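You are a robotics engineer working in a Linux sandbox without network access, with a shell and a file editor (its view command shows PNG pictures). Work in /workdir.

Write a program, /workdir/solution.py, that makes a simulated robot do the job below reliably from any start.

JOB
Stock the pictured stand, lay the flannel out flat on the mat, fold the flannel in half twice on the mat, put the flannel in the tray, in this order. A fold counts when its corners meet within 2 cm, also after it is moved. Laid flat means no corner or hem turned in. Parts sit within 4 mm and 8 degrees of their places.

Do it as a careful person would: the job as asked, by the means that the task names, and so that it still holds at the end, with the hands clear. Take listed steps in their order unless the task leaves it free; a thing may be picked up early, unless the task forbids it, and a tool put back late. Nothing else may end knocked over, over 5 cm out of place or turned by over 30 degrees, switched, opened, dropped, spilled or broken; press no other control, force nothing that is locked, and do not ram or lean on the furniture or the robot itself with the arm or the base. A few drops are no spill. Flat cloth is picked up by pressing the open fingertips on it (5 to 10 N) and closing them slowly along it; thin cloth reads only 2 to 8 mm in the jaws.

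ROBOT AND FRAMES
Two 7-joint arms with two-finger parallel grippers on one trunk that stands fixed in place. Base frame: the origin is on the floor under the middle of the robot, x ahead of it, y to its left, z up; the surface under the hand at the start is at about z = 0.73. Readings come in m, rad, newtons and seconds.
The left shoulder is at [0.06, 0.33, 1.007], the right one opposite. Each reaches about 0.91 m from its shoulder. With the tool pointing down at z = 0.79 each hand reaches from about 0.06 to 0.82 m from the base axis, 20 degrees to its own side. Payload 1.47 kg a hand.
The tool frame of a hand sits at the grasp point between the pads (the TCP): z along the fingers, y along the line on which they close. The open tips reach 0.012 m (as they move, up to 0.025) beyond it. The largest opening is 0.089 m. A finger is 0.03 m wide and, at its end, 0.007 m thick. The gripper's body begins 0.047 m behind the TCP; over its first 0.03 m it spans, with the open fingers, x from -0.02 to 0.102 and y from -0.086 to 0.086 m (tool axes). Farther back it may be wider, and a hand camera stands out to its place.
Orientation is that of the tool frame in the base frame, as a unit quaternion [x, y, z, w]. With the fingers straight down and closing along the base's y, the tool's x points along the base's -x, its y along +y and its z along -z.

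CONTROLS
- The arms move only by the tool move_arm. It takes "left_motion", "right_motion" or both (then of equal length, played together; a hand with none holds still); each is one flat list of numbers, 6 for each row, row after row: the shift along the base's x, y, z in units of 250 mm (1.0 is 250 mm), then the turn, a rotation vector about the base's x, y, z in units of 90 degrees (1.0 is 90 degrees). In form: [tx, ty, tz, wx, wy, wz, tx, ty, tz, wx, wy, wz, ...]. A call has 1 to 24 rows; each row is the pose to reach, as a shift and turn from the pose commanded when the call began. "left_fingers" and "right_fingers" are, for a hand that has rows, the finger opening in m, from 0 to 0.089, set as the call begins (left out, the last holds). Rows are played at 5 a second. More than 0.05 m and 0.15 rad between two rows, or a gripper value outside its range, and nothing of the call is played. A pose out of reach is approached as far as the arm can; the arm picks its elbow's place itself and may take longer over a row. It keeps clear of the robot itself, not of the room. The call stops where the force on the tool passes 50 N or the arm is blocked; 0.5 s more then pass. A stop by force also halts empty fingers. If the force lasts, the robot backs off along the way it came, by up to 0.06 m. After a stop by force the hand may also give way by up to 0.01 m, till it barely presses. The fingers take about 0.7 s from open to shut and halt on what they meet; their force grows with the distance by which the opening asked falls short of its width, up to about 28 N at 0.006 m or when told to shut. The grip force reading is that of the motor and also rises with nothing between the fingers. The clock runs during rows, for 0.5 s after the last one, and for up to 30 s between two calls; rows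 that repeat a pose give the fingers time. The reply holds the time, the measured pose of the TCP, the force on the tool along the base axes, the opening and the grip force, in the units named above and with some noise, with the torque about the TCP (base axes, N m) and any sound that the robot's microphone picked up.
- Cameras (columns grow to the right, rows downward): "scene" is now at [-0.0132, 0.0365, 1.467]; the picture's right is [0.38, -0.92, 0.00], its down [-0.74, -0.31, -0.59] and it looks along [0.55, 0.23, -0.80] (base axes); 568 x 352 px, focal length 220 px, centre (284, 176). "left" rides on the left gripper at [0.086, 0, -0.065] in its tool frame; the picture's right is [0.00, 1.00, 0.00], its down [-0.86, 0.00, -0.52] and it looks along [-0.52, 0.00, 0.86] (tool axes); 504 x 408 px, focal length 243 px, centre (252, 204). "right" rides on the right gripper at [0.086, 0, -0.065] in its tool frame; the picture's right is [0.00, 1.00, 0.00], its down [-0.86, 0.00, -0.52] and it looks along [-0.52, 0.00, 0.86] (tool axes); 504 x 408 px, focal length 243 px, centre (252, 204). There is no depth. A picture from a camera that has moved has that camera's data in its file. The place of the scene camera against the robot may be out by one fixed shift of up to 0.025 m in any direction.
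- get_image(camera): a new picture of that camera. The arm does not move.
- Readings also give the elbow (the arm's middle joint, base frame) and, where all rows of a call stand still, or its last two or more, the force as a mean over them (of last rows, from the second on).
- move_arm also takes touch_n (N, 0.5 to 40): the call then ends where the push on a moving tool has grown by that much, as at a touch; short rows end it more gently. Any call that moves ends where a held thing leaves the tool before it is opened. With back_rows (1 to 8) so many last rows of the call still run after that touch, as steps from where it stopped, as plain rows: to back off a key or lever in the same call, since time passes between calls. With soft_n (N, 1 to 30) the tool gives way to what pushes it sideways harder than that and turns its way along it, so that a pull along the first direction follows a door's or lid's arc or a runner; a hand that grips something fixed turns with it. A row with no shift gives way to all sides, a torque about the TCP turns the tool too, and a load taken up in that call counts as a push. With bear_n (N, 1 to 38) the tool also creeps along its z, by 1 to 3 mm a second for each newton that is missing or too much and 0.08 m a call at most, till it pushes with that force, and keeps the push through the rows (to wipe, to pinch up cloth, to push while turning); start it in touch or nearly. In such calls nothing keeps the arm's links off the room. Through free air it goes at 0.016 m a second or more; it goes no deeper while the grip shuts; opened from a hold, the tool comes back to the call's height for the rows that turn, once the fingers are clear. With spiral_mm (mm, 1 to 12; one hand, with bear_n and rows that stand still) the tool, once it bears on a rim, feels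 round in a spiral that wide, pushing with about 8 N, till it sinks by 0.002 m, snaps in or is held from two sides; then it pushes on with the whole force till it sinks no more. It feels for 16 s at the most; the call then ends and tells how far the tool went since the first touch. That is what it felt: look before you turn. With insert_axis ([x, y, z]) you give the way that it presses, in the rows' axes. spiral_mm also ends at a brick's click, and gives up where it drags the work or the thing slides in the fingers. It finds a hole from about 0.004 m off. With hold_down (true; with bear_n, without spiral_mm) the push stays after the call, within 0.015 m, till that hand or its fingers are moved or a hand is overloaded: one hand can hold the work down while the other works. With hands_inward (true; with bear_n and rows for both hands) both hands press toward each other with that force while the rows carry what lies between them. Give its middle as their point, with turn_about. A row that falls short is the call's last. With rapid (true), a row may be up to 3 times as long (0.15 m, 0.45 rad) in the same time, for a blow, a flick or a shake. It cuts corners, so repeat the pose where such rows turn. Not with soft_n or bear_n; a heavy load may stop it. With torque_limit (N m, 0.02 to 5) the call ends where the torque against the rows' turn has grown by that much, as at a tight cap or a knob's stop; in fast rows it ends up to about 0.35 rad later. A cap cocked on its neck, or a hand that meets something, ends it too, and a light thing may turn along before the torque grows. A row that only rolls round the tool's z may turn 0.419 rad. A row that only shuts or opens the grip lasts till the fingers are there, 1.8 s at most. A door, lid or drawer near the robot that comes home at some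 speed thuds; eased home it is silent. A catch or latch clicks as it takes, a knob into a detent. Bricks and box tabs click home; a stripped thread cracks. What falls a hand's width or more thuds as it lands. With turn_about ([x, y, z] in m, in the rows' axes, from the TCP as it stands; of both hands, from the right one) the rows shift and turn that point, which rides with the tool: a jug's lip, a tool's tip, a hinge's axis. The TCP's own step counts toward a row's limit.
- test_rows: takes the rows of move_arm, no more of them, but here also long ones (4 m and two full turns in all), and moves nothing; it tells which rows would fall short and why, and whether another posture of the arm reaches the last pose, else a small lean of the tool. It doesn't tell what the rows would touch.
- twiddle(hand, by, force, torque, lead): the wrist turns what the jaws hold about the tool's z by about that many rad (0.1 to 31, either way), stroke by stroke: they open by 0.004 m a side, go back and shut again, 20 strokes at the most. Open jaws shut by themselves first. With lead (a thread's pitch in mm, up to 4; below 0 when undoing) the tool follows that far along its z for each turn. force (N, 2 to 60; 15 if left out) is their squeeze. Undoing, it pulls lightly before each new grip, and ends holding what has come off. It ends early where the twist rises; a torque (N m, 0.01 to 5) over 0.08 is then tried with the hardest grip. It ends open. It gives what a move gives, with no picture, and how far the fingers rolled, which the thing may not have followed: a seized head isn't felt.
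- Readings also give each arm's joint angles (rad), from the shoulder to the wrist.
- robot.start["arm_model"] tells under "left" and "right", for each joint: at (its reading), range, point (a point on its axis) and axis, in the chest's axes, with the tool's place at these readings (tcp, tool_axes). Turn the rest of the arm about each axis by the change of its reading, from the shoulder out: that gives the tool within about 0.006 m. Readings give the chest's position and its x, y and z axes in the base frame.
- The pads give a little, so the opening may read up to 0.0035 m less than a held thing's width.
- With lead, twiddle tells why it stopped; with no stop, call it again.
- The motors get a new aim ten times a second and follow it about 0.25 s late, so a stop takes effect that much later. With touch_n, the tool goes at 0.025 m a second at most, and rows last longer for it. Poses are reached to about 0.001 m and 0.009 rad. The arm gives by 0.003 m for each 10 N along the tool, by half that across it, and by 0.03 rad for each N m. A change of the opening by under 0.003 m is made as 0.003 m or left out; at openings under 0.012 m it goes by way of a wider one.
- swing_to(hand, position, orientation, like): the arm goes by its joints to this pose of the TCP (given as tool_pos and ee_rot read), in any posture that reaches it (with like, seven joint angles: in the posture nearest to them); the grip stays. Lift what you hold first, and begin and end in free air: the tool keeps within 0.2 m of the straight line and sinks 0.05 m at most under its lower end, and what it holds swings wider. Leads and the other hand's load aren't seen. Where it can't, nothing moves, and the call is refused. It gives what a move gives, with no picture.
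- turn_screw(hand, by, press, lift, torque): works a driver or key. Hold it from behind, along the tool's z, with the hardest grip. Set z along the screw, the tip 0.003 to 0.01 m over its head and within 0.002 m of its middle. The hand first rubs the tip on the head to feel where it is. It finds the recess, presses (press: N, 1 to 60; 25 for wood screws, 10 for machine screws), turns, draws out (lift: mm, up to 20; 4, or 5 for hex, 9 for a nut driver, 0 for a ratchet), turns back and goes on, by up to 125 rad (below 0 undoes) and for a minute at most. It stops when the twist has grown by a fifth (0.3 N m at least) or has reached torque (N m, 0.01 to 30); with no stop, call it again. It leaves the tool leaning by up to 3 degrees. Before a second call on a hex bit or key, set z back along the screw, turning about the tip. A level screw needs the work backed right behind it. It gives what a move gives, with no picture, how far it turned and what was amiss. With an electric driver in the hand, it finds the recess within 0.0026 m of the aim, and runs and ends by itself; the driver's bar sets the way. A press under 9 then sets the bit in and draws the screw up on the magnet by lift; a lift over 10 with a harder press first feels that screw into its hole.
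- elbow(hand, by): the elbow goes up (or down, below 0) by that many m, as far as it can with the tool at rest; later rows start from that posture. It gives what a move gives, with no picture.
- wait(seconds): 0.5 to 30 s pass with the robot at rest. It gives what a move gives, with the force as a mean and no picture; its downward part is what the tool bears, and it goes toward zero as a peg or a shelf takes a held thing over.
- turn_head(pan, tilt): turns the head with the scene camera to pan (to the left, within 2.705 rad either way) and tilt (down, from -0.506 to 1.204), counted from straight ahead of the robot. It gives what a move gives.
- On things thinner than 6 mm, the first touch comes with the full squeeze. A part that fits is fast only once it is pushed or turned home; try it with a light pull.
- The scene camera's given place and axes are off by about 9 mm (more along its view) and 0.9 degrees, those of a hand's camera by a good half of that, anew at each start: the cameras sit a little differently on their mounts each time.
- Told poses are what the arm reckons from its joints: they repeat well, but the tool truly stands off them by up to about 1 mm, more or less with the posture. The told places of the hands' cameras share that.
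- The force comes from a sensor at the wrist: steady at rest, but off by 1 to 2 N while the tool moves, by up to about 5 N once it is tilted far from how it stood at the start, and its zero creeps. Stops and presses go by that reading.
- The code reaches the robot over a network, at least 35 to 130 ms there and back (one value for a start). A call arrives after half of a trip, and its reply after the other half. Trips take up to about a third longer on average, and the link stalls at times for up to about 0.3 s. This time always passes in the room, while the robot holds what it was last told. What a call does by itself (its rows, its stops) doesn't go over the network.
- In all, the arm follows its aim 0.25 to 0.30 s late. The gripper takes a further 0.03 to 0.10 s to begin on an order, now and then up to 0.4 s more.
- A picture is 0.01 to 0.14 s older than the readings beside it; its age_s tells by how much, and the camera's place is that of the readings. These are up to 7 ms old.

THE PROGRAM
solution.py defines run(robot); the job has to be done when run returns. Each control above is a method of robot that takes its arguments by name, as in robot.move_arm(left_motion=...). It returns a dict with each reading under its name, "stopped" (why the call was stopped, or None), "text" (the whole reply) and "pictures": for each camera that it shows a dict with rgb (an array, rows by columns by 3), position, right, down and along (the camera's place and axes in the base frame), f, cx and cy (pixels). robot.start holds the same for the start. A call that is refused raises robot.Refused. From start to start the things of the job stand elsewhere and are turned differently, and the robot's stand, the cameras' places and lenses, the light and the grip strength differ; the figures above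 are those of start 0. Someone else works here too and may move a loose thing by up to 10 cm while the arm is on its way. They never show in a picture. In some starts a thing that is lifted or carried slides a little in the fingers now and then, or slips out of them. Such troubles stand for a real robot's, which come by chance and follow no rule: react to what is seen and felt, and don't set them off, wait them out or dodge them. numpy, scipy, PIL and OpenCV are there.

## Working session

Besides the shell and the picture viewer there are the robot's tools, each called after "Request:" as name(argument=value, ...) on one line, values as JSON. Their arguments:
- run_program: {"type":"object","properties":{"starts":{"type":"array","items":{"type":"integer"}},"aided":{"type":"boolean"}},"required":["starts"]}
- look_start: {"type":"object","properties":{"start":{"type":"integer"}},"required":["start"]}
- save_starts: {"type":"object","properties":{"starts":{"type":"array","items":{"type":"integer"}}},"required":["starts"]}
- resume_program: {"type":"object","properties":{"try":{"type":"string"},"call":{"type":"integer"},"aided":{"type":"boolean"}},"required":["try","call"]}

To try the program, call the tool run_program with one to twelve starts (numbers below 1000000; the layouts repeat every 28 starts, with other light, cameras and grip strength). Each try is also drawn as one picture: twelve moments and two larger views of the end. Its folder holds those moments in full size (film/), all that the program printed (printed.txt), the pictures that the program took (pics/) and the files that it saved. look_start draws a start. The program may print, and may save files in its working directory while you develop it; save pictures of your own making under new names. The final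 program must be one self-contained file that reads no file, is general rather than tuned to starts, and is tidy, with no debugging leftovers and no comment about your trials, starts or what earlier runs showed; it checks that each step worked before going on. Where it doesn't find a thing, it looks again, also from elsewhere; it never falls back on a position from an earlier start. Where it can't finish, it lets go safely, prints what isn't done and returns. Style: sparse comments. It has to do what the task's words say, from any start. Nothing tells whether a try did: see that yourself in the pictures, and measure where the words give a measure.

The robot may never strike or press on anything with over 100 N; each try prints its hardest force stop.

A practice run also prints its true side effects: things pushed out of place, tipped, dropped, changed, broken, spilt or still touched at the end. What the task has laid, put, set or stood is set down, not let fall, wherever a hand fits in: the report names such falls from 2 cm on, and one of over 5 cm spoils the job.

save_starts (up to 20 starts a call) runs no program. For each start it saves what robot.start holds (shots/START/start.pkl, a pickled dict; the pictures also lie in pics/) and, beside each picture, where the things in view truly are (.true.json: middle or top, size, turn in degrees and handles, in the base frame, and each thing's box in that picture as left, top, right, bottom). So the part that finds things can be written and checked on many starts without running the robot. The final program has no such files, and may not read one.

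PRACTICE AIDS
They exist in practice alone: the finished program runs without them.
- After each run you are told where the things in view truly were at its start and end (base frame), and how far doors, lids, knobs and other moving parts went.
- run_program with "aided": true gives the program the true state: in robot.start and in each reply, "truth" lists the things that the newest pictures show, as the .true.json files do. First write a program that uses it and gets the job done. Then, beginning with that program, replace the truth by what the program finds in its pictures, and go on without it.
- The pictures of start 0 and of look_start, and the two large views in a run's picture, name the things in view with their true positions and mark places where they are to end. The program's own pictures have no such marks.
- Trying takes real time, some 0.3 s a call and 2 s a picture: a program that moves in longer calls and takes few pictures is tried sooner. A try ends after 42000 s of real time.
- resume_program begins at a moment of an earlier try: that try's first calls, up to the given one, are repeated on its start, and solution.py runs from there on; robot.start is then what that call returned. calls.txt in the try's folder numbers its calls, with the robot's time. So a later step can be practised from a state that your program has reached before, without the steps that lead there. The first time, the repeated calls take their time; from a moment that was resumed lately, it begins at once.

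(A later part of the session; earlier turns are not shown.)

```bash
cd /workdir; wc -l src/*.py; cat src/50_cloth.py
```

```text
   286 src/10_core.py
   127 src/20_view.py
   339 src/25_shape.py
   131 src/28_bench.py
   416 src/30_stand.py
   123 src/40_outline.py
   121 src/45_room.py
   550 src/50_cloth.py
    22 src/90_main.py
  2115 total

# ---------------------------------------------------------------- handling the flannel

# depth: how far in from a hem or crease the cloth is held. overlap: how far in from its side. gap, gathered: the openings
# between which the pressed fingers gather a ridge. drift: how far the hand moves inward meanwhile, so that the outer finger
# sweeps an edge up. tilt: sets both fingertips down. press: the push. rise: how far the hand lifts off before it shuts.
# top: the cloth's height.
Bite = namedtuple("Bite", "depth overlap gap gathered drift tilt press rise top")
HEM = Bite(0.034, 0.012, 0.044, 0.012, 0.016, 0.02, 6, 0, 0.002)
SHEET = Bite(0.018, 0.012, 0.036, 0.012, 0, 0, 6, 0, 0.002)
CREASE = Bite(0.018, 0.012, 0.052, 0.026, 0, 0, 8, 0.0075, 0.004)
LAYERS = Bite(0.018, 0.017, 0.042, 0.028, 0, 0, 6, 0.009, 0.004)
PACKET = Bite(0.036, 0.012, 0.048, 0.012, 0.018, 0.04, 7, 0, 0.007)
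LEANS = sorted(grid(np.linspace(-0.7, 0.7, 15), np.linspace(-0.4, 0.4, 9)), key=lambda lean: lean ** 2 @ [1, 3])
Stop = namedtuple("Stop", "place height yaw")
Spot = namedtuple("Spot", "middle way run_up")


class Pinch(namedtuple("Pinch", "hand mark offset yaw inward bite cost")):
    """A pinch beside a mark, which is a point of the flannel's outline."""

    @staticmethod
    def across(hand, mark, along, inward, bite, flip):
        offset = inward * (bite.depth - bite.gap / 2) * (bite.drift > 0) + along * bite.overlap
        yaw = wrap(angle_of(along) + flip, azimuth(hand, mark + offset) - PI)
        return Pinch(hand, mark, offset, yaw, inward, bite, 0.3 * (flip != 0))

    @property
    def held(self):
        return self.mark + self.offset + self.inward * self.bite.drift

    def with_bite(self, **changes):
        return self._replace(bite=self.bite._replace(**changes))

    def pose(self, z):
        return Pose.by_point(vec(self.mark + self.offset, z), self.yaw, self.inward * self.bite.tilt)


def abreast(middle, facing, span):
    """The places of the two hands side by side."""
    return {hand: middle + side * span / 2 * left_of(heading(facing)) for hand, side in zip(HANDS, (1, -1))}


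def trailing(length, run_up, floor=0.0):
    """How far short of their last place, and how high, the hands pass as they lay down cloth that hangs by length.
    The lower hem touches down at a glancing angle, so that it is dragged out straight and not turned under."""
    return [(length + run_up, length + 0.04), (length + run_up, length + 0.006), (length - 0.025, length - 0.019),
            (0.03, floor + 0.035), (0.012, floor + 0.016), (0, floor + 0.008)]


class Hands:
    """Pinches, carries and lets go of cloth."""

    def __init__(self, bench):
        self.bench, self.rig = bench, bench.rig
        self.holding, self.missed = {}, []

    # ---- planning

    def lack(self, hand, pose, gap):
        """By how much reach and room fall short at a pose, in m."""
        elbow_room = norm((pose.point([0, 0, -0.25]) - SHOULDER[hand])[:2]) - 0.225
        slacks = [reach_slack(hand, pose) - 0.012, elbow_room, 0.05 * (wrist_slack(hand, pose) - 0.15),
                  self.bench.hand_room(pose, gap, 0, floor=TABLE - 0.005)]
        return -sum(min(0, slack) for slack in slacks)

    def strain(self, pinch):
        """How awkward a pinch is; one like a pinch that has missed counts as more so."""
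        lack = self.lack(pinch.hand, pinch.pose(self.bench.support(pinch.held) + 0.005), pinch.bite.gap)
        misses = sum(norm(pinch.held - other.held) < 0.03 and abs(wrap(pinch.yaw - other.yaw, 0, PI)) < 0.3 for other in self.missed)
        return pinch.cost + 0.6 * misses + (np.inf if lack > 0.008 else 100 * lack)

    def posture(self, hand, stop, way):
        """The most upright pose for a stop, leaning along the way rather than aside, with its cost."""
        best = (np.inf, None)
        for ahead, aside in LEANS:
            cost = ahead ** 2 + 3 * aside ** 2
            if cost > best[0]:
                break
            height = TABLE + stop.height + 0.017 * (abs(ahead) + abs(aside))
            pose = Pose.by_point(vec(stop.place, height), stop.yaw, ahead * way + aside * left_of(way))
            best = min(best, (cost + 200 * self.lack(hand, pose, 0.028), pose), key=lambda option: option[0])
        crossed = max(0, -stop.place[1] * np.sign(SHOULDER[hand][1]) - 0.3)
        return best[0] + 8 * crossed, best[1]

    def routes(self, stops, way):
        """The hands' poses for their stops, and how awkward they are at the worst."""
        postures = {hand: [self.posture(hand, stop, way) for stop in stops[hand]] for hand in stops}
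        routes = {hand: [pose for _, pose in postures[hand]] for hand in stops}
        crowding = max(max(0, 0.012 - apart(a, b)) for a, b in zip(*routes.values())) if len(routes) > 1 else 0
        return routes, sum(max(cost for cost, _ in postures[hand]) for hand in stops) + 1000 * crowding

    def best_pair(self, options, stops_of, way, limit):
        """The easiest pair of pinches, of each hand's options, with which the stops can be reached; with its cost."""
        rated = [[(self.strain(pinch), pinch) for pinch in options[hand]] for hand in HANDS]
        best = (limit, None)
        for (first, left), (second, right) in sorted(itertools.product(*rated), key=lambda pair: pair[0][0] + pair[1][0])[:12]:
            if first + second >= best[0]:
                break
            pair = {"left": left, "right": right}
            best = min(best, (first + second + self.routes(stops_of(pair), way)[1], pair), key=lambda option: option[0])
        return best

    # ---- handling

    def holds(self):
        """Whether each hand that had cloth still has it."""
        kept = {hand: pinch for hand, pinch in self.holding.items() if self.rig.gap(hand) > 0.0007}
        whole, self.holding = len(kept) == len(self.holding), kept
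        return whole

    def tips(self, hand):
        return self.rig.pose(hand).point([0, 0, tip_reach(0)])

    def hover(self, pinch):
        arrived = self.bench.travel(pinch.hand, pinch.pose(self.bench.support(pinch.held) + 0.06), fingers=pinch.bite.gap)
        if arrived:
            self.rig.raise_elbow(pinch.hand)
        else:
            self.missed.append(pinch)
        return arrived

    def press(self, pinches):
        """Sets the open fingertips on the cloth. Returns whether they bear on it."""
        rig, force = self.rig, max(pinch.bite.press for pinch in pinches)
        rig.move({pinch.hand: [pinch.pose(self.bench.support(pinch.held) + pinch.bite.top + 0.003)] for pinch in pinches}, step=0.012, rest=1)
        return self.bear([pinch.hand for pinch in pinches], force)

    def bear(self, hands, force):
        return any(self.rig.stay(hands, 7, bear_n=force) and all(self.rig.force(hand)[2] > 0.4 * force for hand in hands) for _ in range(3))

    def tilt_down(self, pinch):
        """Tilts a hand that presses on a heap of cloth till its outer finger touches the ground beside it."""
        rig, hand, gap = self.rig, pinch.hand, pinch.bite.gap
        for _ in range(2):
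            ends = rig.pose(hand).point(grid([0], (-gap / 2 - 0.003, gap / 2 + 0.003), [tip_reach(gap)]))
            aloft = ends[:, 2].min() - self.bench.support(pinch.held)
            dbg("  aloft", hand, round(aloft * 1000, 1))
            if aloft > 0.001:
                pinch = pinch.with_bite(tilt=pinch.bite.tilt + min(0.15, (aloft + 0.0005) / (gap + 0.006)))
                rig.go(hand, pinch.pose(self.tips(hand)[2]), rest=1)
                self.bear([hand], pinch.bite.press)
            else:
                break

    def close(self, pinches, bearing):
        """Closes the pressed fingers step by step and lifts a little. Returns whether each hand has caught cloth."""
        rig, bite, hands = self.rig, pinches[0].bite, [pinch.hand for pinch in pinches]
        if bearing:
            steps = round((bite.gap - bite.gathered) / 0.008)
            for opening in np.linspace(bite.gap, bite.gathered, steps + 1)[1:]:
                rig.move({pinch.hand: [rig.aim[pinch.hand].moved(vec(pinch.inward * bite.drift / steps, 0))] for pinch in pinches},
                         fingers=opening, bear_n=bite.press)
            if bite.rise:
                rig.move({hand: [rig.aim[hand].moved(bite.rise * UP)] for hand in hands}, rest=1)
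            rig.stay(hands, 1, fingers=0)
            dbg("  shut", [rig.gap(hand) for hand in hands])
            dbg_look(self, "shut", hands)
        rig.move({pinch.hand: [Pose.by_point(self.tips(pinch.hand) + 0.02 * UP, pinch.yaw)] for pinch in pinches}, step=0.008, rest=1)
        dbg("pinch", bearing, hands, [rig.gap(hand) for hand in hands])
        empty = [pinch for pinch in pinches if not bearing or rig.gap(pinch.hand) < 0.0015]
        self.holding.update((pinch.hand, pinch) for pinch in pinches if bearing and rig.gap(pinch.hand) >= 0.0015)
        self.missed += empty
        if empty:
            rig.stay([pinch.hand for pinch in empty], 3, fingers=bite.gap)
        return not empty

    def take_tip(self, pinch):
        """Goes over a tip of the flannel, follows it if it has shifted and pinches it. Returns whether the hand holds it."""
        for _ in range(4):
            if self.strain(pinch) == np.inf or not self.hover(pinch):
                break
            into = unit(pinch.held - pinch.mark)
            near = Outline(self.rig.look(pinch.hand), pinch.mark, 0.24, self.bench.support(pinch.held) - TABLE + pinch.bite.top)
            tip = near.tip_near(pinch.mark, into)
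            dbg("near", pinch.hand, None if tip is None else (tip - pinch.mark) * 1000, corner_truth(pinch.mark if tip is None else tip))
            if tip is not None and self.strain(pinch._replace(mark=tip)) < np.inf:
                pinch = pinch._replace(mark=tip)
            if near.covers(pinch.mark + pinch.offset):
                bearing = self.press([pinch])
                if bearing and pinch.bite.drift and not near.covers(pinch.mark + pinch.offset - pinch.inward * pinch.bite.gap / 2):
                    self.tilt_down(pinch)
                if self.close([pinch], bearing):
                    return True
                pinch = pinch._replace(offset=pinch.offset + 0.007 * into)
            elif near.found:
                pinch = pinch._replace(mark=near.outermost(pinch.mark, -into))
            else:
                break
        self.missed.append(pinch)
        return False

    def take_sheet(self, pinches):
        """Pinches with the hovering hands at once; one that comes up empty tries again with a wider bite."""
        for wider in (0, 0.008, 0.02):
            pinches = [pinch for pinch in pinches if pinch.hand not in self.holding]
            trying = [pinch.with_bite(gap=pinch.bite.gap + wider) for pinch in pinches]
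            if wider:
                self.rig.stay([pinch.hand for pinch in trying], 2, fingers=trying[0].bite.gap)
            if self.close(trying, self.press(trying)):
                return True
        return False

    def take_layers(self, crease, hems):
        """Pinches two layers at their open hems. Lifting their crease first raises one arch in both."""
        rig = self.rig
        for height, gap in ((0.032, hems.bite.gap), (0.05, 0.034), (0.04, 0.04)):
            rig.go(crease.hand, Pose.by_point(vec(crease.held, TABLE + height), crease.yaw), step=0.008, rest=2)
            pinch = hems.with_bite(gap=gap)
            if self.holding.pop(hems.hand, None):
                rig.stay(hems.hand, 4, fingers=gap)
            if self.close([pinch], self.press([pinch])) and 0.0034 < rig.gap(hems.hand) < 0.007:
                return self.holds()
        return False

    def take_both(self, pair, outline):
        """Pinches with both hands, if the flannel still lies as outlined. Returns whether both hold it."""
        self.bench.park("left")
        if not (self.hover(pair["right"]) and self.hover(pair["left"]) and outline.unmoved([self.rig.look(hand) for hand in HANDS])):
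            return False
        if pair["right"].bite is LAYERS:
            return self.take_sheet([pair["left"]]) and self.take_layers(pair["left"], pair["right"])
        return self.take_sheet(pair.values())

    def carry(self, stops, way, step, rest=0, **options):
        """Takes the held cloth through stops. Returns whether all went well."""
        done = self.rig.move(self.routes(stops, way)[0], step=step, rest=rest, **options)
        if not done and self.rig.bumped():
            self.bench.bumps += 1
        return self.holds() and (done or "touch_n" in options)

    def release(self, way, sweep=0.0):
        """Opens the hands and lifts them; with a sweep, the rear fingers first stroke the pinched hem flat."""
        rig, hands = self.rig, sorted(self.holding)
        ends = {hand: Stop(self.tips(hand)[:2], self.tips(hand)[2] - TABLE, rig.aim[hand].yaw) for hand in hands}
        middle = np.mean([end.place for end in ends.values()], 0)
        rig.stay(hands, 2, fingers=0.028)
        self.holding = {}
        strokes = [([(0.005, 0), (0.5 * sweep, -0.004), (sweep, -0.004)], 0.006)] * (sweep > 0)
        for path, step in strokes + [([(sweep + 0.004, 0.012), (sweep + 0.012, 0.05)], 0.014)]:
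            self.carry({hand: [Stop(end.place + way * ahead + 0.16 * min(ahead, sweep) * unit(end.place - middle), end.height + up, end.yaw)
                               for ahead, up in path] for hand, end in ends.items()}, way, step, rest=1)

    def let_go(self):
        """Sets down whatever cloth the hands still hold; what hangs from them is trailed over the mat toward the robot."""
        self.holds()
        for hand in set(HANDS) - set(self.holding):
            if self.holding:
                self.rig.go(hand, self.rig.aim[hand].moved(0.03 * UP), fingers=0.03)
                self.bench.park(hand)
        if self.holding:
            pinches, mat = dict(self.holding), self.bench[MAT].p
            middle = np.mean([self.tips(hand) for hand in pinches], 0)
            way, end, up = -unit(sum(pinch.inward for pinch in pinches.values())), middle[:2], middle[2] - TABLE
            if up > 0.08:
                way, end = vec(-1, 0), vec(mat[0] - 0.13, np.clip(middle[1], mat[1] - 0.05, mat[1] + 0.03))
            path = [(min(up, 0.3) - 0.02, up)] * (up > 0.08) + [(0, self.bench.support(end) - TABLE + 0.012)]
            self.carry({hand: [Stop(self.tips(hand)[:2] + end - middle[:2] - short * way, height, self.rig.aim[hand].yaw)
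                               for short, height in path] for hand in pinches}, way, 0.025, rest=1)
            self.holding = pinches
            self.release(way, 0.03)


class Folder(Hands):
    """Spreads the flannel, folds it twice and lays it in the tray."""
    HANDY = vec(0.38, 0.16)
< truncated lines 278-326 >
...  share = max(rolled, rises(twist, 0.2, 0.8))
            offset = (1 - share) * flat.offset + share * 0.022 * unit(tip.ways[1] + tip.ways[-1])
            yield flat._replace(offset=offset, cost=0.1 * (flip != 0) + 1.2 * abs(twist)).with_bite(drift=HEM.drift * (share < 0.5))

    @staticmethod
    def laying(pair, spot, span):
        """The stops that trail the hanging flannel onto the mat, from its far side toward the robot."""
        facing, length = angle_of(-spot.way), SIDE - HEM.depth
        turn = wrap(facing + PI / 2 - angle_of(pair["left"].mark - pair["right"].mark))
        path = [(length - 0.07, length + 0.04)] + trailing(length, spot.run_up)
        return {hand: [Stop(abreast(spot.middle - (short + SIDE / 2 - length) * spot.way, facing, span)[hand], up,
                            wrap(facing + PI / 2, pinch.yaw + turn, PI)) for short, up in path] for hand, pinch in pair.items()}

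    def lifting(self, pair, spot, span):
        """The stops that lift the held hem from where the hands are and turn it across the spot."""
        tips, stops = {hand: self.tips(hand)[:2] for hand in HANDS}, {hand: [] for hand in HANDS}
        across, middle = tips["left"] - tips["right"], (tips["left"] + tips["right"]) / 2
        top = {hand: laying[0] for hand, laying in self.laying(pair, spot, span).items()}
        goal, turn = (top["left"].place + top["right"].place) / 2, wrap(angle_of(spot.way) - PI / 2 - angle_of(across))
        for share, rise in ((0, 0.2), (0.15, 0.45), (0.4, 0.7), (0.7, 0.9), (1, 1)):
            places = abreast(middle + share * (goal - middle), angle_of(-spot.way) - (1 - share) * turn, span + (1 - rise) * (norm(across) - span))
            for hand in HANDS:
                stops[hand].append(Stop(places[hand], top[hand].height * rise, pair[hand].yaw + share * (top[hand].yaw - pair[hand].yaw)))
        return stops

    def choose(self, outline, spot):
        """The best pinches at the two ends of a hem, in the order in which to make them; None if no hem can be taken."""
        def stops_of(pair):
            return {hand: stops[2::4] for hand, stops in self.laying(pair, spot, SIDE - 2 * HEM.overlap).items()}

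        def just_laid(*tips):
            return all(any(norm(tip.p - end) < 0.045 for end in self.laid_edge) for tip in tips)

        # Taking the edge just laid again only helps a flannel that is nearly open.
        again = np.interp(outline.area / SIDE ** 2, (0.84, 0.88, 0.94, 0.98), (3, -1, -1, 0)) + 1.5 * self.repeats
        hems = sorted(((cost + again * just_laid(a, b), a, b) for cost, a, b in outline.hems()), key=lambda hem: hem[0])
        best = (hems[0][0] + 4 if hems else 0, None, False)
        for (cost, a, b), (first, second) in itertools.product(hems, (HANDS, HANDS[::-1])):
            turn = abs(wrap(angle_of(spot.way) - PI / 2 - angle_of(a.p - b.p if first == "left" else b.p - a.p)))
            cost += 0.3 * turn
            if cost < best[0] and turn < 1.9:
                options = {first: list(self.pinches(first, a, 1)), second: list(self.pinches(second, b, -1))}
                strain, pair = self.best_pair(options, stops_of, -spot.way, best[0] - cost)
                if pair:
                    best = (cost + strain, [pair[first], pair[second]][::1 if a.angle < b.angle else -1], just_laid(a, b))
        dbg("choose %.2f" % best[0], best[1] and [(p.hand, p.mark, round(p.yaw, 2), p.bite.drift > 0, corner_truth(p.mark)) for p in best[1]])
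        self.repeats = (self.repeats + 1) * best[2]
        return best[1]

    def take_hem(self, first, second):
        """Pinches one tip, draws it aside if the other hand needs the room, and pinches the other."""
        self.bench.park(second.hand)
        if not self.take_tip(first):
            return False
        away = unit(first.mark - second.mark)
        for shift in np.arange(0, 0.13, 0.02):
            stop = Stop(self.holding[first.hand].held + away * shift, 0.02 + 0.012 * (shift > 0), first.yaw)
            pose = self.posture(first.hand, stop, away)[1]
            if min(apart(pose, second.pose(TABLE + up)) for up in (0, 0.06)) > 0.025:
                break
        if shift > 0 and not self.carry({first.hand: [stop]}, away, 0.02, rest=1):
            return False
        return self.take_tip(second) and len(self.holding) == 2

    def lay(self, pair, spot):
        """Lifts the held hem, draws it taut and lays the flannel on the spot."""
        way, widest = -spot.way, SIDE - 2 * HEM.overlap + 0.008
        span = min(norm(self.tips("left") - self.tips("right")), widest - 0.015)
        while span < 0.25 and self.routes(self.lifting(pair, spot, span), way)[1] > 2:
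            span += 0.02
        if not self.carry(self.lifting(pair, spot, span), way, 0.035, rest=2):
            return
        if not self.carry({hand: stops[:1] for hand, stops in self.laying(pair, spot, widest).items()}, way, 0.003, touch_n=4):
            return
        dbg("stretched", span, norm(self.tips("left") - self.tips("right")), self.rig.gap("left"), self.rig.gap("right"))
        laying = self.laying(pair, spot, norm(self.tips("left") - self.tips("right")) - 0.005)
        if not self.carry({hand: stops[:3] for hand, stops in laying.items()}, way, 0.025, rest=3):
            return
        dbg_look(self, "hang")
        if self.carry({hand: stops[3:] for hand, stops in laying.items()}, way, 0.026, rest=2):
            self.place, self.laid_edge, self.missed = spot.middle, [self.tips(hand)[:2] + 0.02 * spot.way for hand in HANDS], []
            self.release(spot.way, HEM.depth + 0.026)

    def draw(self, outline):
        """Draws a tip of the flannel out, and toward the place where both hands reach well."""
        shift, mat, options = (self.HANDY + self.bench[MAT].p[:2]) / 2 - outline.middle, self.bench[MAT].p[:2], []
        for tip, hand, side in itertools.product(outline.tips, HANDS, (1, -1)):
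            outward = unit(tip.p - outline.middle)
            goal = np.clip(tip.p + shift + 0.05 * outward, mat - 0.17, mat + 0.17)
            for pinch in self.pinches(hand, tip, side):
                stop = Stop(goal, 0.03, wrap(pinch.yaw, azimuth(hand, goal) - PI))
                if abs(stop.yaw - pinch.yaw) < 1:
                    options.append((self.strain(pinch) + tip.angle - 15 * outward @ (goal - tip.p), pinch, stop))
        options = [(cost + self.posture(pinch.hand, stop, pinch.inward)[0], pinch, stop)
                   for cost, pinch, stop in sorted(options, key=lambda option: option[0])[:12] if cost < np.inf]
        if not options:
            raise Trouble("the flannel lies where no hand can pinch it")
        _, pinch, stop = min(options, key=lambda option: option[0])
        dbg("draw", pinch.hand, pinch.mark, stop.place, corner_truth(pinch.mark))
        self.bench.park(other_hand(pinch.hand))
        if self.take_tip(pinch) and self.carry({pinch.hand: [stop]}, pinch.inward, 0.015, rest=1):
            self.place = (outline.middle + stop.place) / 2

    def smooth(self, outline):
        """Strokes each corner outward with the shut fingertips, just clear of the cloth, so that none stays curled up."""
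        strokes = {hand: [] for hand in HANDS}
        for corner in outline.box:
            way, options = unit(corner - outline.middle), []
            for hand, flip in itertools.product(HANDS, (-PI / 2, PI / 2)):
                yaw = wrap(angle_of(way) + flip, azimuth(hand, corner) - PI)
                route, cost = self.routes({hand: [Stop(corner + way * ahead, self.bench.support(corner - 0.02 * way) - TABLE + up, yaw)
                                                  for ahead, up in ((-0.06, 0.04), (-0.055, 0.005), (-0.035, 0.0035), (0.004, 0.0035), (0.008, 0.04))]}, way)
                options.append((cost + 0.05 * abs(yaw + PI / 2) + 0.5 * norm(corner - SHOULDER[hand][:2]), hand, route[hand]))
            cost, hand, route = min(options, key=lambda option: option[0])
            dbg("stroke", hand, round(cost, 2), corner_truth(corner), round(route[2].yaw, 2), route[3].lean)
            strokes[hand] += [route] if cost < 4 else []
        for hand in HANDS:
            if strokes[hand]:
                self.bench.park(other_hand(hand))
            for route in strokes[hand]:
                if self.bench.travel(hand, route[0], fingers=0):
                    self.rig.go(hand, route[1], step=0.012, rest=1)
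                    self.rig.go(hand, *route[2:], step=0.008, rest=1)

    def spread(self, outline):
        """One step toward a flat flannel: a hem is taken and laid afresh or, once it lies open, the corners are smoothed."""
        self.smoothed = not self.smoothed and outline.unevenness() < 0.028 and self.is_on_mat(outline)
        if self.smoothed:
            self.smooth(outline)
            return
        spot = self.spot(PI, SIDE, SIDE, 0.08)
        dbg("spot", spot.middle - self.bench[MAT].p[:2], spot)
        self.passes += 1
        pinches = self.choose(outline, spot)
        if pinches is None:
            self.draw(outline)
        elif self.take_hem(*pinches):
            self.lay({pinch.hand: pinch for pinch in pinches}, spot)

    def is_on_mat(self, outline):
        return self.bench[MAT].inset(outline.corners).min() > -0.012

    def is_flat(self, outline):
        return self.smoothed and outline.unevenness() < 0.011 + 0.0006 * min(self.passes, 8) and self.is_on_mat(outline)

    # ---- folding and stowing

    def moving(self, pair, spot):
        """The stops that lift the flannel by a crease till it hangs, and trail it down on a spot."""
        left, right = (pair[hand].held for hand in HANDS)
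        turn, length = wrap(angle_of(spot.way) + PI / 2 - angle_of(left - right), 0, PI), SIDE / 2 - SHEET.depth
        end, floor = spot.middle + spot.way * (length - SIDE / 4), self.bench.support(spot.middle) - TABLE + pair["left"].bite.top / 2
        path = [((left + right) / 2, length + 0.04, 0)]
        path += [(end - spot.way * short, up, turn) for short, up in trailing(length, spot.run_up, floor)]
        span = norm(left - right) * (1.01 if pair["right"].bite.rise else 0.99)
        return {hand: [Stop(abreast(place, angle_of(left - right) - PI / 2 + twist, span)[hand], up, pinch.yaw + twist)
                       for place, up, twist in path] for hand, pinch in pair.items()}

    def take_up(self, outline, marks, bites, spot):
        """Lifts the flannel by the line between two marks and brings it to where it starts to trail. Returns whether it did."""
        along = unit(marks[1] - marks[0])
        options = {hand: [Pinch.across(hand, mark, side * along, left_of(along), bite, flip) for flip in (0, PI)]
                   for hand, mark, bite, side in zip(HANDS, marks, bites, (1, -1))}
        cost, pair = self.best_pair(options, lambda pair: self.moving(pair, spot), spot.way, 12)
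        dbg("plan", round(cost, 2), spot, pair and [(p.mark, round(p.yaw, 2)) for p in pair.values()])
        if not (pair and self.take_both(pair, outline)):
            return False
        self.place = spot.middle
        return self.carry({hand: stops[:2] for hand, stops in self.moving(pair, spot).items()}, spot.way, 0.022, rest=1)

    def lay_down(self, spot):
        dbg_look(self, "high")
        stops = self.moving(self.holding, spot)
        if (self.carry({hand: stops[hand][1:3] for hand in HANDS}, spot.way, 0.02, rest=2)
                and self.carry({hand: stops[hand][3:] for hand in HANDS}, spot.way, 0.024, rest=1)):
            dbg_look(self, "down")
            self.place, self.laid_edge = spot.middle, [self.tips(hand)[:2] + 0.02 * spot.way for hand in HANDS]
            self.release(spot.way)

    def fold(self, outline, ends, bites, spot):
        """Folds the flannel along the line between two ends: its halves hang together and are laid down as one."""
        if self.take_up(outline, [outline.nearest(*ends), outline.nearest(*ends[::-1])], bites, spot):
            self.lay_down(spot)

    def first_fold(self, outline):
        """Leaves a strip with its crease on the left."""
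        near_left, near_right, far_right, far_left = outline.corners
        self.fold(outline, [(far_left + far_right) / 2, (near_left + near_right) / 2], (SHEET, SHEET), self.spot(PI / 2, SIDE / 2, SIDE, 0.11))

    def second_fold(self, outline):
        """Leaves a packet with its new crease toward the robot."""
        near_left, near_right, far_right, far_left = outline.box
        self.fold(outline, [(near_left + far_left) / 2, (near_right + far_right) / 2], (CREASE, LAYERS), self.spot(PI, SIDE / 2, SIDE / 2, 0.11))

    def stow(self, outline):
        """Carries the packet by its second crease and draws it into the tray over the far rim."""
        def spot_in(tray):
            return Spot(tray.p[:2], -heading(tray_heading(tray)), 0.08)

        tray = Clearer(self.bench).find_tray()
        if self.take_up(outline, outline.box[:2], (PACKET, PACKET), spot_in(tray)):
            seen = find_level(TRAY, [self.rig.look(hand) for hand in HANDS], tray.p, np.arange(0, PI / 2, 0.04))
            dbg("tray from above", seen.score, against_truth(seen))
            if seen.score > 0.3 and 0.008 < norm(seen.p - tray.p) < 0.13:
                tray = self.bench.note(seen)
            self.lay_down(spot_in(tray))

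    def is_stowed(self, outline):
        tray = fit(self.bench[TRAY], [outline.view], (8, 6, 4, 3, 2), LEVEL)
        dbg("tray at last", tray.score, against_truth(tray), tray.inset(outline.points).min())
        return outline.is_folded(SIDE / 2, SIDE / 2) and tray.score > 0.3 and tray.inset(outline.points).min() > 0.003

    def run(self):
        """Does one step at a time and looks; a flannel that has come undone is laid out afresh."""
        steps = [(self.spread, self.is_flat, 0.42, HEM.top, "lay the flannel out flat"),
                 (self.first_fold, lambda outline: outline.is_folded(SIDE / 2, SIDE), 0.35, CREASE.top, "fold the flannel once"),
                 (self.second_fold, lambda outline: outline.is_folded(SIDE / 2, SIDE / 2), 0.28, PACKET.top, "fold the flannel again"),
                 (self.stow, self.is_stowed, 0.3, PACKET.top, "put the flannel in the tray")]
        self.bench.lowest = TABLE + 0.13
        Clearer(self.bench).run()
        done, stalls, outline = 0, 0, self.look()
        for _ in range(self.MOST_STEPS):
            step, _, height, top, name = steps[done]
            step(outline)
            self.let_go()
            outline = self.look(height, top)
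            if steps[done][1](outline):
                done, stalls = done + 1, 0
            elif done and stalls < 2 and (steps[done - 1][1](outline) or done == 1 and outline.unevenness() < 0.016):
                stalls += 1
            elif done:
                done, self.smoothed = 0, False
            dbg("STEP", name, "->", done, "t=%.0f" % self.rig.now["t"])
            if done == len(steps):
                return
        raise Trouble("it could not " + steps[done][4])
```

```bash
cd /workdir; sed -n 272,332p src/50_cloth.py; cat src/10_core.py
```

```text
        self.passes, self.repeats, self.smoothed = 0, 0, False

    def look(self, height=0.42, top=HEM.top):
        """The whole outline from above; where it is cut off or missing, the hand looks again from elsewhere."""
        bench, place = self.bench, self.place
        hand = "left" if place[1] > 0.03 else "right"
        bench.park(other_hand(hand))
        bench.unwind(hand)
        for attempt, shift in enumerate([(0, 0), (0, 0), (0.05, -0.15), (-0.1, 0.15), (0.1, 0.1), (-0.1, -0.1)]):
            view = bench.view_of(hand, place, height + 0.02 * attempt, -PI / 2, 0.12)
            outline = Outline(view, place, 0.9, bench.support(place) - TABLE + top)
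            if outline.whole and (norm(outline.middle - place) < 0.07 or attempt > 1):
                self.place = outline.middle
                dbg("outline %.3f uneven %.1f" % (outline.area / SIDE ** 2, 1000 * outline.unevenness()), outline.size, cloth_truth())
                return outline
            place, height = outline.middle if outline.found else bench[MAT].p[:2] + shift, 0.42
        raise Trouble("the flannel was not found")

    def spot(self, toward, length, width, run_up):
        """A handy place on the mat for a rectangle that is laid along a heading, clear of other things and with room for the run-up."""
        bench, options = self.bench, []
        rim = np.array([vec(place * [length, width] / 2, 0.008) for place in grid(*[np.linspace(-1, 1, 11)] * 2) if np.abs(place).max() > 0.99])
        touchdown = grid([-length / 2 - run_up], np.linspace(-width, width, 11) / 2, [0])
        leeway = MAT.size[:2] / 2 - turned(toward).apply(rim).max(0)[:2]
        for x, y, turn in grid(np.linspace(-leeway[0], leeway[0], 17), np.linspace(-leeway[1], leeway[1], 23), (-0.1, -0.05, 0, 0.05, 0.1)):
            middle = bench[MAT].p + [x, y, 0]
            points, line = (turned(toward + turn).apply(part) + middle for part in (rim, touchdown))
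            rooms = vec(bench[MAT].inset(points).min() + 0.006, -bench[TRAY].inset(points).max() - 0.02, 0.003 - bench[BOARD].inset(points).max(),
                        bench[STAND].distance(points).min(), bench[LEAFLET].distance(points).min() - 0.04)
            short = max(0, bench[TRAY].inset(line).max() + 0.005, bench[LEAFLET].inset(line).max() + 0.005)
            handiness = 2 * np.abs(middle[:2] - self.HANDY).sum() + 0.5 * abs(turn) + 10 * max(0, middle[1] - 0.3)
            options.append((np.exp(-rooms / 0.012).sum() + handiness + 6 * short, Spot(middle[:2], heading(toward + turn), max(0.03, run_up - short))))
        return min(options, key=lambda option: option[0])[1]

    # ---- laying it out flat

    @staticmethod
    def pinches(hand, tip, side):
        """Ways of pinching a tip: a flat one across the hem that leaves it on that side, a rolled one across its point."""
        rolled = 1 - rises(tip.angle, 0.9, 1.3)
        for twist, flip in grid((0, 0.4, -0.4, 0.8, 1.2), (0, PI)):
            along = heading(angle_of(tip.ways[side]) + side * (rolled * tip.angle / 2 + twist))
            flat = Pinch.across(hand, tip.p, along, side * left_of(along), HEM, flip)
            share = max(rolled, rises(twist, 0.2, 0.8))
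            offset = (1 - share) * flat.offset + share * 0.022 * unit(tip.ways[1] + tip.ways[-1])
            yield flat._replace(offset=offset, cost=0.1 * (flip != 0) + 1.2 * abs(twist)).with_bite(drift=HEM.drift * (share < 0.5))

    @staticmethod
    def laying(pair, spot, span):
        """The stops that trail the hanging flannel onto the mat, from its far side toward the robot."""
        facing, length = angle_of(-spot.way), SIDE - HEM.depth
        turn = wrap(facing + PI / 2 - angle_of(pair["left"].mark - pair["right"].mark))
        path = [(length - 0.07, length + 0.04)] + trailing(length, spot.run_up)
        return {hand: [Stop(abreast(spot.middle - (short + SIDE / 2 - length) * spot.way, facing, span)[hand], up,
                            wrap(facing + PI / 2, pinch.yaw + turn, PI)) for short, up in path] for hand, pinch in pair.items()}

    def lifting(self, pair, spot, span):
        """The stops that lift the held hem from where the hands are and turn it across the spot."""
        tips, stops = {hand: self.tips(hand)[:2] for hand in HANDS}, {hand: [] for hand in HANDS}
        across, middle = tips["left"] - tips["right"], (tips["left"] + tips["right"]) / 2
        top = {hand: laying[0] for hand, laying in self.laying(pair, spot, span).items()}
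"""Stocks the polishing stand, then spreads the flannel, folds it twice and lays it in the tray."""
import contextlib
import copy
import itertools
from collections import namedtuple
from functools import cached_property, lru_cache

import cv2
import numpy as np
from scipy import ndimage
from scipy.optimize import least_squares
from scipy.spatial import cKDTree
from scipy.spatial.transform import Rotation as Rot

PI = np.pi
UP = np.array([0.0, 0.0, 1.0])
TABLE = 0.73
BOARD_TOP = TABLE + 0.01
TRAY_FLOOR = TABLE + 0.004
SIDE = 0.335
OPEN = 0.089
HANDS = ("left", "right")
SHOULDER = {"left": np.array([0.06, 0.33, 1.007]), "right": np.array([0.06, -0.33, 1.007])}
CAMERA_MOUNT = np.array([0.086, 0.0, -0.065])
CAMERA_AXES = np.array([[0, 1, 0], [-0.855, 0, -0.519], [-0.519, 0, 0.855]]).T
POINTING_DOWN = Rot.from_quat([0, 1, 0, 0])


class Trouble(Exception):
    """A step could not be done."""


def vec(*parts):
    return np.hstack(parts).astype(float)


def norm(v):
    return np.linalg.norm(v, axis=-1)


def unit(v):
    return np.asarray(v, float) / max(np.linalg.norm(v), 1e-9)


def heading(angle):
    return np.array([np.cos(angle), np.sin(angle)])


def angle_of(v):
    return np.arctan2(v[1], v[0])


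def left_of(v):
    return np.array([-v[1], v[0]])


def wrap(angle, about=0.0, period=2 * PI):
    return (angle - about + period / 2) % period - period / 2 + about


def turned(yaw):
    return Rot.from_rotvec(yaw * UP)


def rises(values, low, high):
    return np.clip((values - low) / (high - low), 0, 1)


def grid(*axes):
    return np.array(list(itertools.product(*axes)), float)


# ---------------------------------------------------------------- the hands

def tip_reach(gap):
    """How far the fingertips stand beyond the TCP; they swing on an arc."""
    return float(np.interp(gap, [0, 0.02, 0.035, 0.05, 0.07, OPEN], [0.0255, 0.0257, 0.025, 0.0235, 0.019, 0.012]))


def finger_points(gap, side, reach):
    return np.vstack([grid((-0.015, 0, 0.015), side * (gap / 2 + vec(0, 0.007 + 0.45 * back)), [reach - back])
                      for back in np.linspace(0, reach + 0.047, 7)])


@lru_cache(maxsize=None)
def hand_points(gap, shut_to):
    """Points all over a hand whose fingers close from one opening to another."""
    body = grid(np.linspace(-0.02, 0.02, 3), np.linspace(-0.086, 0.086, 9), (-0.047, -0.077))
    camera = grid(np.linspace(0.04, 0.102, 4), np.linspace(-0.03, 0.03, 4), (-0.047, -0.09))
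    wrist = np.array([vec((0.052 if z < 0.2 else 0.06) * heading(a), -z) for a in np.arange(12) * PI / 6 for z in np.arange(0.09, 0.42, 0.04)])
    return np.vstack([body, camera, wrist] + [finger_points(gap, side, tip_reach(shut_to)) for side in (-1, 1)])


class Pose:
    """A tool pose: place, yaw (not wrapped) and lean (the level way in which the fingers point, in rad)."""

    def __init__(self, p, yaw, lean=(0.0, 0.0)):
        self.p, self.yaw, self.lean = np.array(p, float), float(yaw), np.array(lean, float)

    @staticmethod
    def of(p, rot, near_yaw):
        z = rot.apply(UP)
        lean = unit(z[:2]) * np.arctan2(norm(z[:2]), -z[2])
        x = (Pose.tilt(lean).inv() * rot).apply([1, 0, 0])
        return Pose(p, wrap(angle_of(-x), near_yaw), lean)

    @staticmethod
    def tilt(lean):
        return Rot.from_rotvec([lean[1], -lean[0], 0.0])

    @staticmethod
    def by_point(place, yaw, lean=(0.0, 0.0), point=(0.0, 0.0, 0.0255)):
        """The pose that brings a point of the tool (the shut fingertips, if none is named) to a place."""
        pose = Pose(place, yaw, lean)
        return pose.moved(-pose.rot.apply(point))

    @cached_property
    def rot(self):
        return Pose.tilt(self.lean) * turned(self.yaw) * POINTING_DOWN

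    def point(self, local):
        return self.p + self.rot.apply(local)

    def moved(self, shift):
        return Pose(self.p + shift, self.yaw, self.lean)

    def at_height(self, z):
        return Pose(vec(self.p[:2], z), self.yaw, self.lean)

    def backed(self, distance):
        return Pose(self.point(-distance * UP), self.yaw, self.lean)

    def toward(self, other, share):
        return Pose(self.p + share * (other.p - self.p), self.yaw + share * (other.yaw - self.yaw),
                    self.lean + share * (other.lean - self.lean))


def azimuth(hand, p):
    return angle_of(np.asarray(p)[:2] - SHOULDER[hand][:2])


def wrist_slack(hand, pose):
    """How far the last joint is from its end stop, in rad; the stop is where the camera faces the shoulder."""
    turn = pose.yaw - azimuth(hand, pose.point([0, 0, -0.25]))
    return min(-0.09 - turn, turn + 6.19)


def reach_slack(hand, pose):
    """How much farther the arm could stretch, in m."""
    axis = pose.rot.apply(UP)
    flange = pose.p - 0.247 * axis - SHOULDER[hand]
    across = flange - axis * (flange @ axis)
    return 0.64 - norm(flange - 0.076 * unit(across))


def within_reach(hand, pose):
    return wrist_slack(hand, pose) > 0.3 and reach_slack(hand, pose) > 0.005


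def other_hand(hand):
    return HANDS[hand == "left"]


def apart(first, second):
    """The room between the two hands at these poses."""
    a, b = (pose.point(hand_points(0.05, 0)) for pose in (first, second))
    return cKDTree(a).query(b)[0].min()


def viewpoint(target, height, yaw, slant=0.0):
    """The pose whose camera is height above the target and sees it clear of the fingers, slant off the plumb line."""
    ahead = heading(yaw)
    eye = vec(np.asarray(target)[:2] - ahead * height * np.tan(slant), TABLE + height)
    return Pose.by_point(eye, yaw, ahead * (slant - 0.3), CAMERA_MOUNT)


class Rig:
    """The robot, with the poses last commanded and the corrections of the hand cameras' mounts."""

    def __init__(self, robot):
        self.robot, self.now, self.sounds = robot, robot.start, ""
        self.aim = {hand: self.pose(hand) for hand in HANDS}
        self.mount = {hand: np.zeros(6) for hand in HANDS}

    def pose(self, hand):
        p, wrist = np.array(self.now[hand + "_tool_pos"]), self.now[hand + "_joint angles"][6]
        near_yaw = azimuth(hand, p) - PI + (wrist if hand == "left" else -wrist)
        return Pose.of(p, Rot.from_quat(self.now[hand + "_ee_rot"]), near_yaw)

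    def force(self, hand):
        return np.array(self.now.get(hand + "_mean force", self.now[hand + "_wrist_force"]))

    def gap(self, hand):
        return self.now[hand + "_finger_gap"]

    def bumped(self):
        return "leant on" in self.now["text"] or "was blocked" in self.now["text"]

    def rows(self, hand, poses):
        start = self.aim[hand]
        back = start.rot.inv()
        return [float(x) for q in poses for x in vec((q.p - start.p) / 0.25, (q.rot * back).as_rotvec() / (PI / 2))]

    def play(self, tracks, fingers=None, **options):
        """Plays a pose a row for each hand. Returns whether all rows ran to their end."""
        count = len(next(iter(tracks.values())))
        for first in range(0, count, 24):
            part = {hand: track[first:first + 24] for hand, track in tracks.items()}
            call = {hand + "_motion": self.rows(hand, poses) for hand, poses in part.items()}
            if fingers is not None and first == 0:
                call.update({hand + "_fingers": float(np.clip(fingers, 0, OPEN)) for hand in part})
            self.now = self.robot.move_arm(**call, **options)
            self.sounds += "".join(text for text in self.now["text"].splitlines() if text.startswith("heard"))
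            whole = not self.now["stopped"] and "out of reach" not in self.now["text"]
            for hand, poses in part.items():
                rested = len(poses) > 1 and poses[-1] is poses[-2] and norm(self.force(hand)) < 2.5
                self.aim[hand] = poses[-1] if whole and not options and not rested else self.pose(hand)
            if not whole:
                return False
        return True

    def tracks(self, routes, step, rest):
        """Cuts routes (waypoints for each hand, None to stay) into rows of at most step metres."""
        tracks = {hand: [self.aim[hand]] for hand in routes}
        for goals in zip(*routes.values()):
            legs = [(track[-1], goal or track[-1]) for track, goal in zip(tracks.values(), goals)]
            size = max(max(norm(b.p - a.p) / step, np.hypot(b.yaw - a.yaw, norm(b.lean - a.lean)) / 0.13) for a, b in legs)
            count = max(1, int(np.ceil(size)))
            for track, (a, b) in zip(tracks.values(), legs):
                track += [a.toward(b, (k + 1) / count) for k in range(count)]
        return {hand: track[1:] + track[-1:] * rest for hand, track in tracks.items()}

    def move(self, routes, step=0.04, fingers=None, rest=0, **options):
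        return self.play(self.tracks(routes, step, rest), fingers, **options)

    def go(self, hand, *route, **options):
        return self.move({hand: route}, **options)

    def stay(self, hands, rows=1, fingers=None, **options):
        hands = [hands] if isinstance(hands, str) else hands
        return self.play({hand: [self.aim[hand]] * rows for hand in hands}, fingers, **options)

    def settle(self, hand, pose, step=0.02):
        """Goes to a pose and works off what the arm misses it by."""
        for _ in range(3):
            if not self.go(hand, pose, step=step, rest=2):
                return False
            there = self.pose(hand)
            if norm(there.p - pose.p) < 0.0004 and (there.rot * pose.rot.inv()).magnitude() < 0.005:
                break
        return True

    def can_play(self, routes):
        """Asks the robot whether the arms could follow these routes."""
        tracks = self.tracks(routes, 0.2, 0)
        count = len(next(iter(tracks.values())))
        picks = np.unique(np.linspace(0, count - 1, min(count, 24)).round().astype(int))
        reply = self.robot.test_rows(**{hand + "_motion": self.rows(hand, [track[k] for k in picks])
                                        for hand, track in tracks.items()})
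        return "every row is in reach" in reply["text"]

    def swing(self, hand, pose):
        """Goes to a pose in free air by the joints, ending with the elbow up."""
        sign, bearing = (-1 if hand == "left" else 1), azimuth(hand, pose.p)
        like = [sign * bearing, 0.0, 0.0, 1.8, 0.0, 1.3, -sign * (pose.yaw - bearing + PI)]
        try:
            self.now = self.robot.swing_to(hand=hand, position=pose.p.tolist(), orientation=pose.rot.as_quat().tolist(),
                                           like=[float(angle) for angle in like])
        except self.robot.Refused:
            return False
        self.aim[hand] = pose
        return self.stay(hand, 2)

    def raise_elbow(self, hand):
        """Gets an elbow that has sunk toward the other arm out of its way."""
        aside = left_of(heading(azimuth(hand, self.aim[hand].p))) @ (self.now[hand + "_elbow"] - SHOULDER[hand])[:2]
        if aside * np.sign(SHOULDER[hand][1]) < -0.05:
            with contextlib.suppress(self.robot.Refused):
                self.now = self.robot.elbow(hand=hand, by=0.1)
            dbg("elbow", hand, aside, self.now[hand + "_elbow"], self.now[hand + "_joint angles"])

    def look(self, hand):
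        picture = self.robot.get_image(camera=hand)["pictures"][hand]
        return View(picture, self.mount[hand], self.gap(hand))
```

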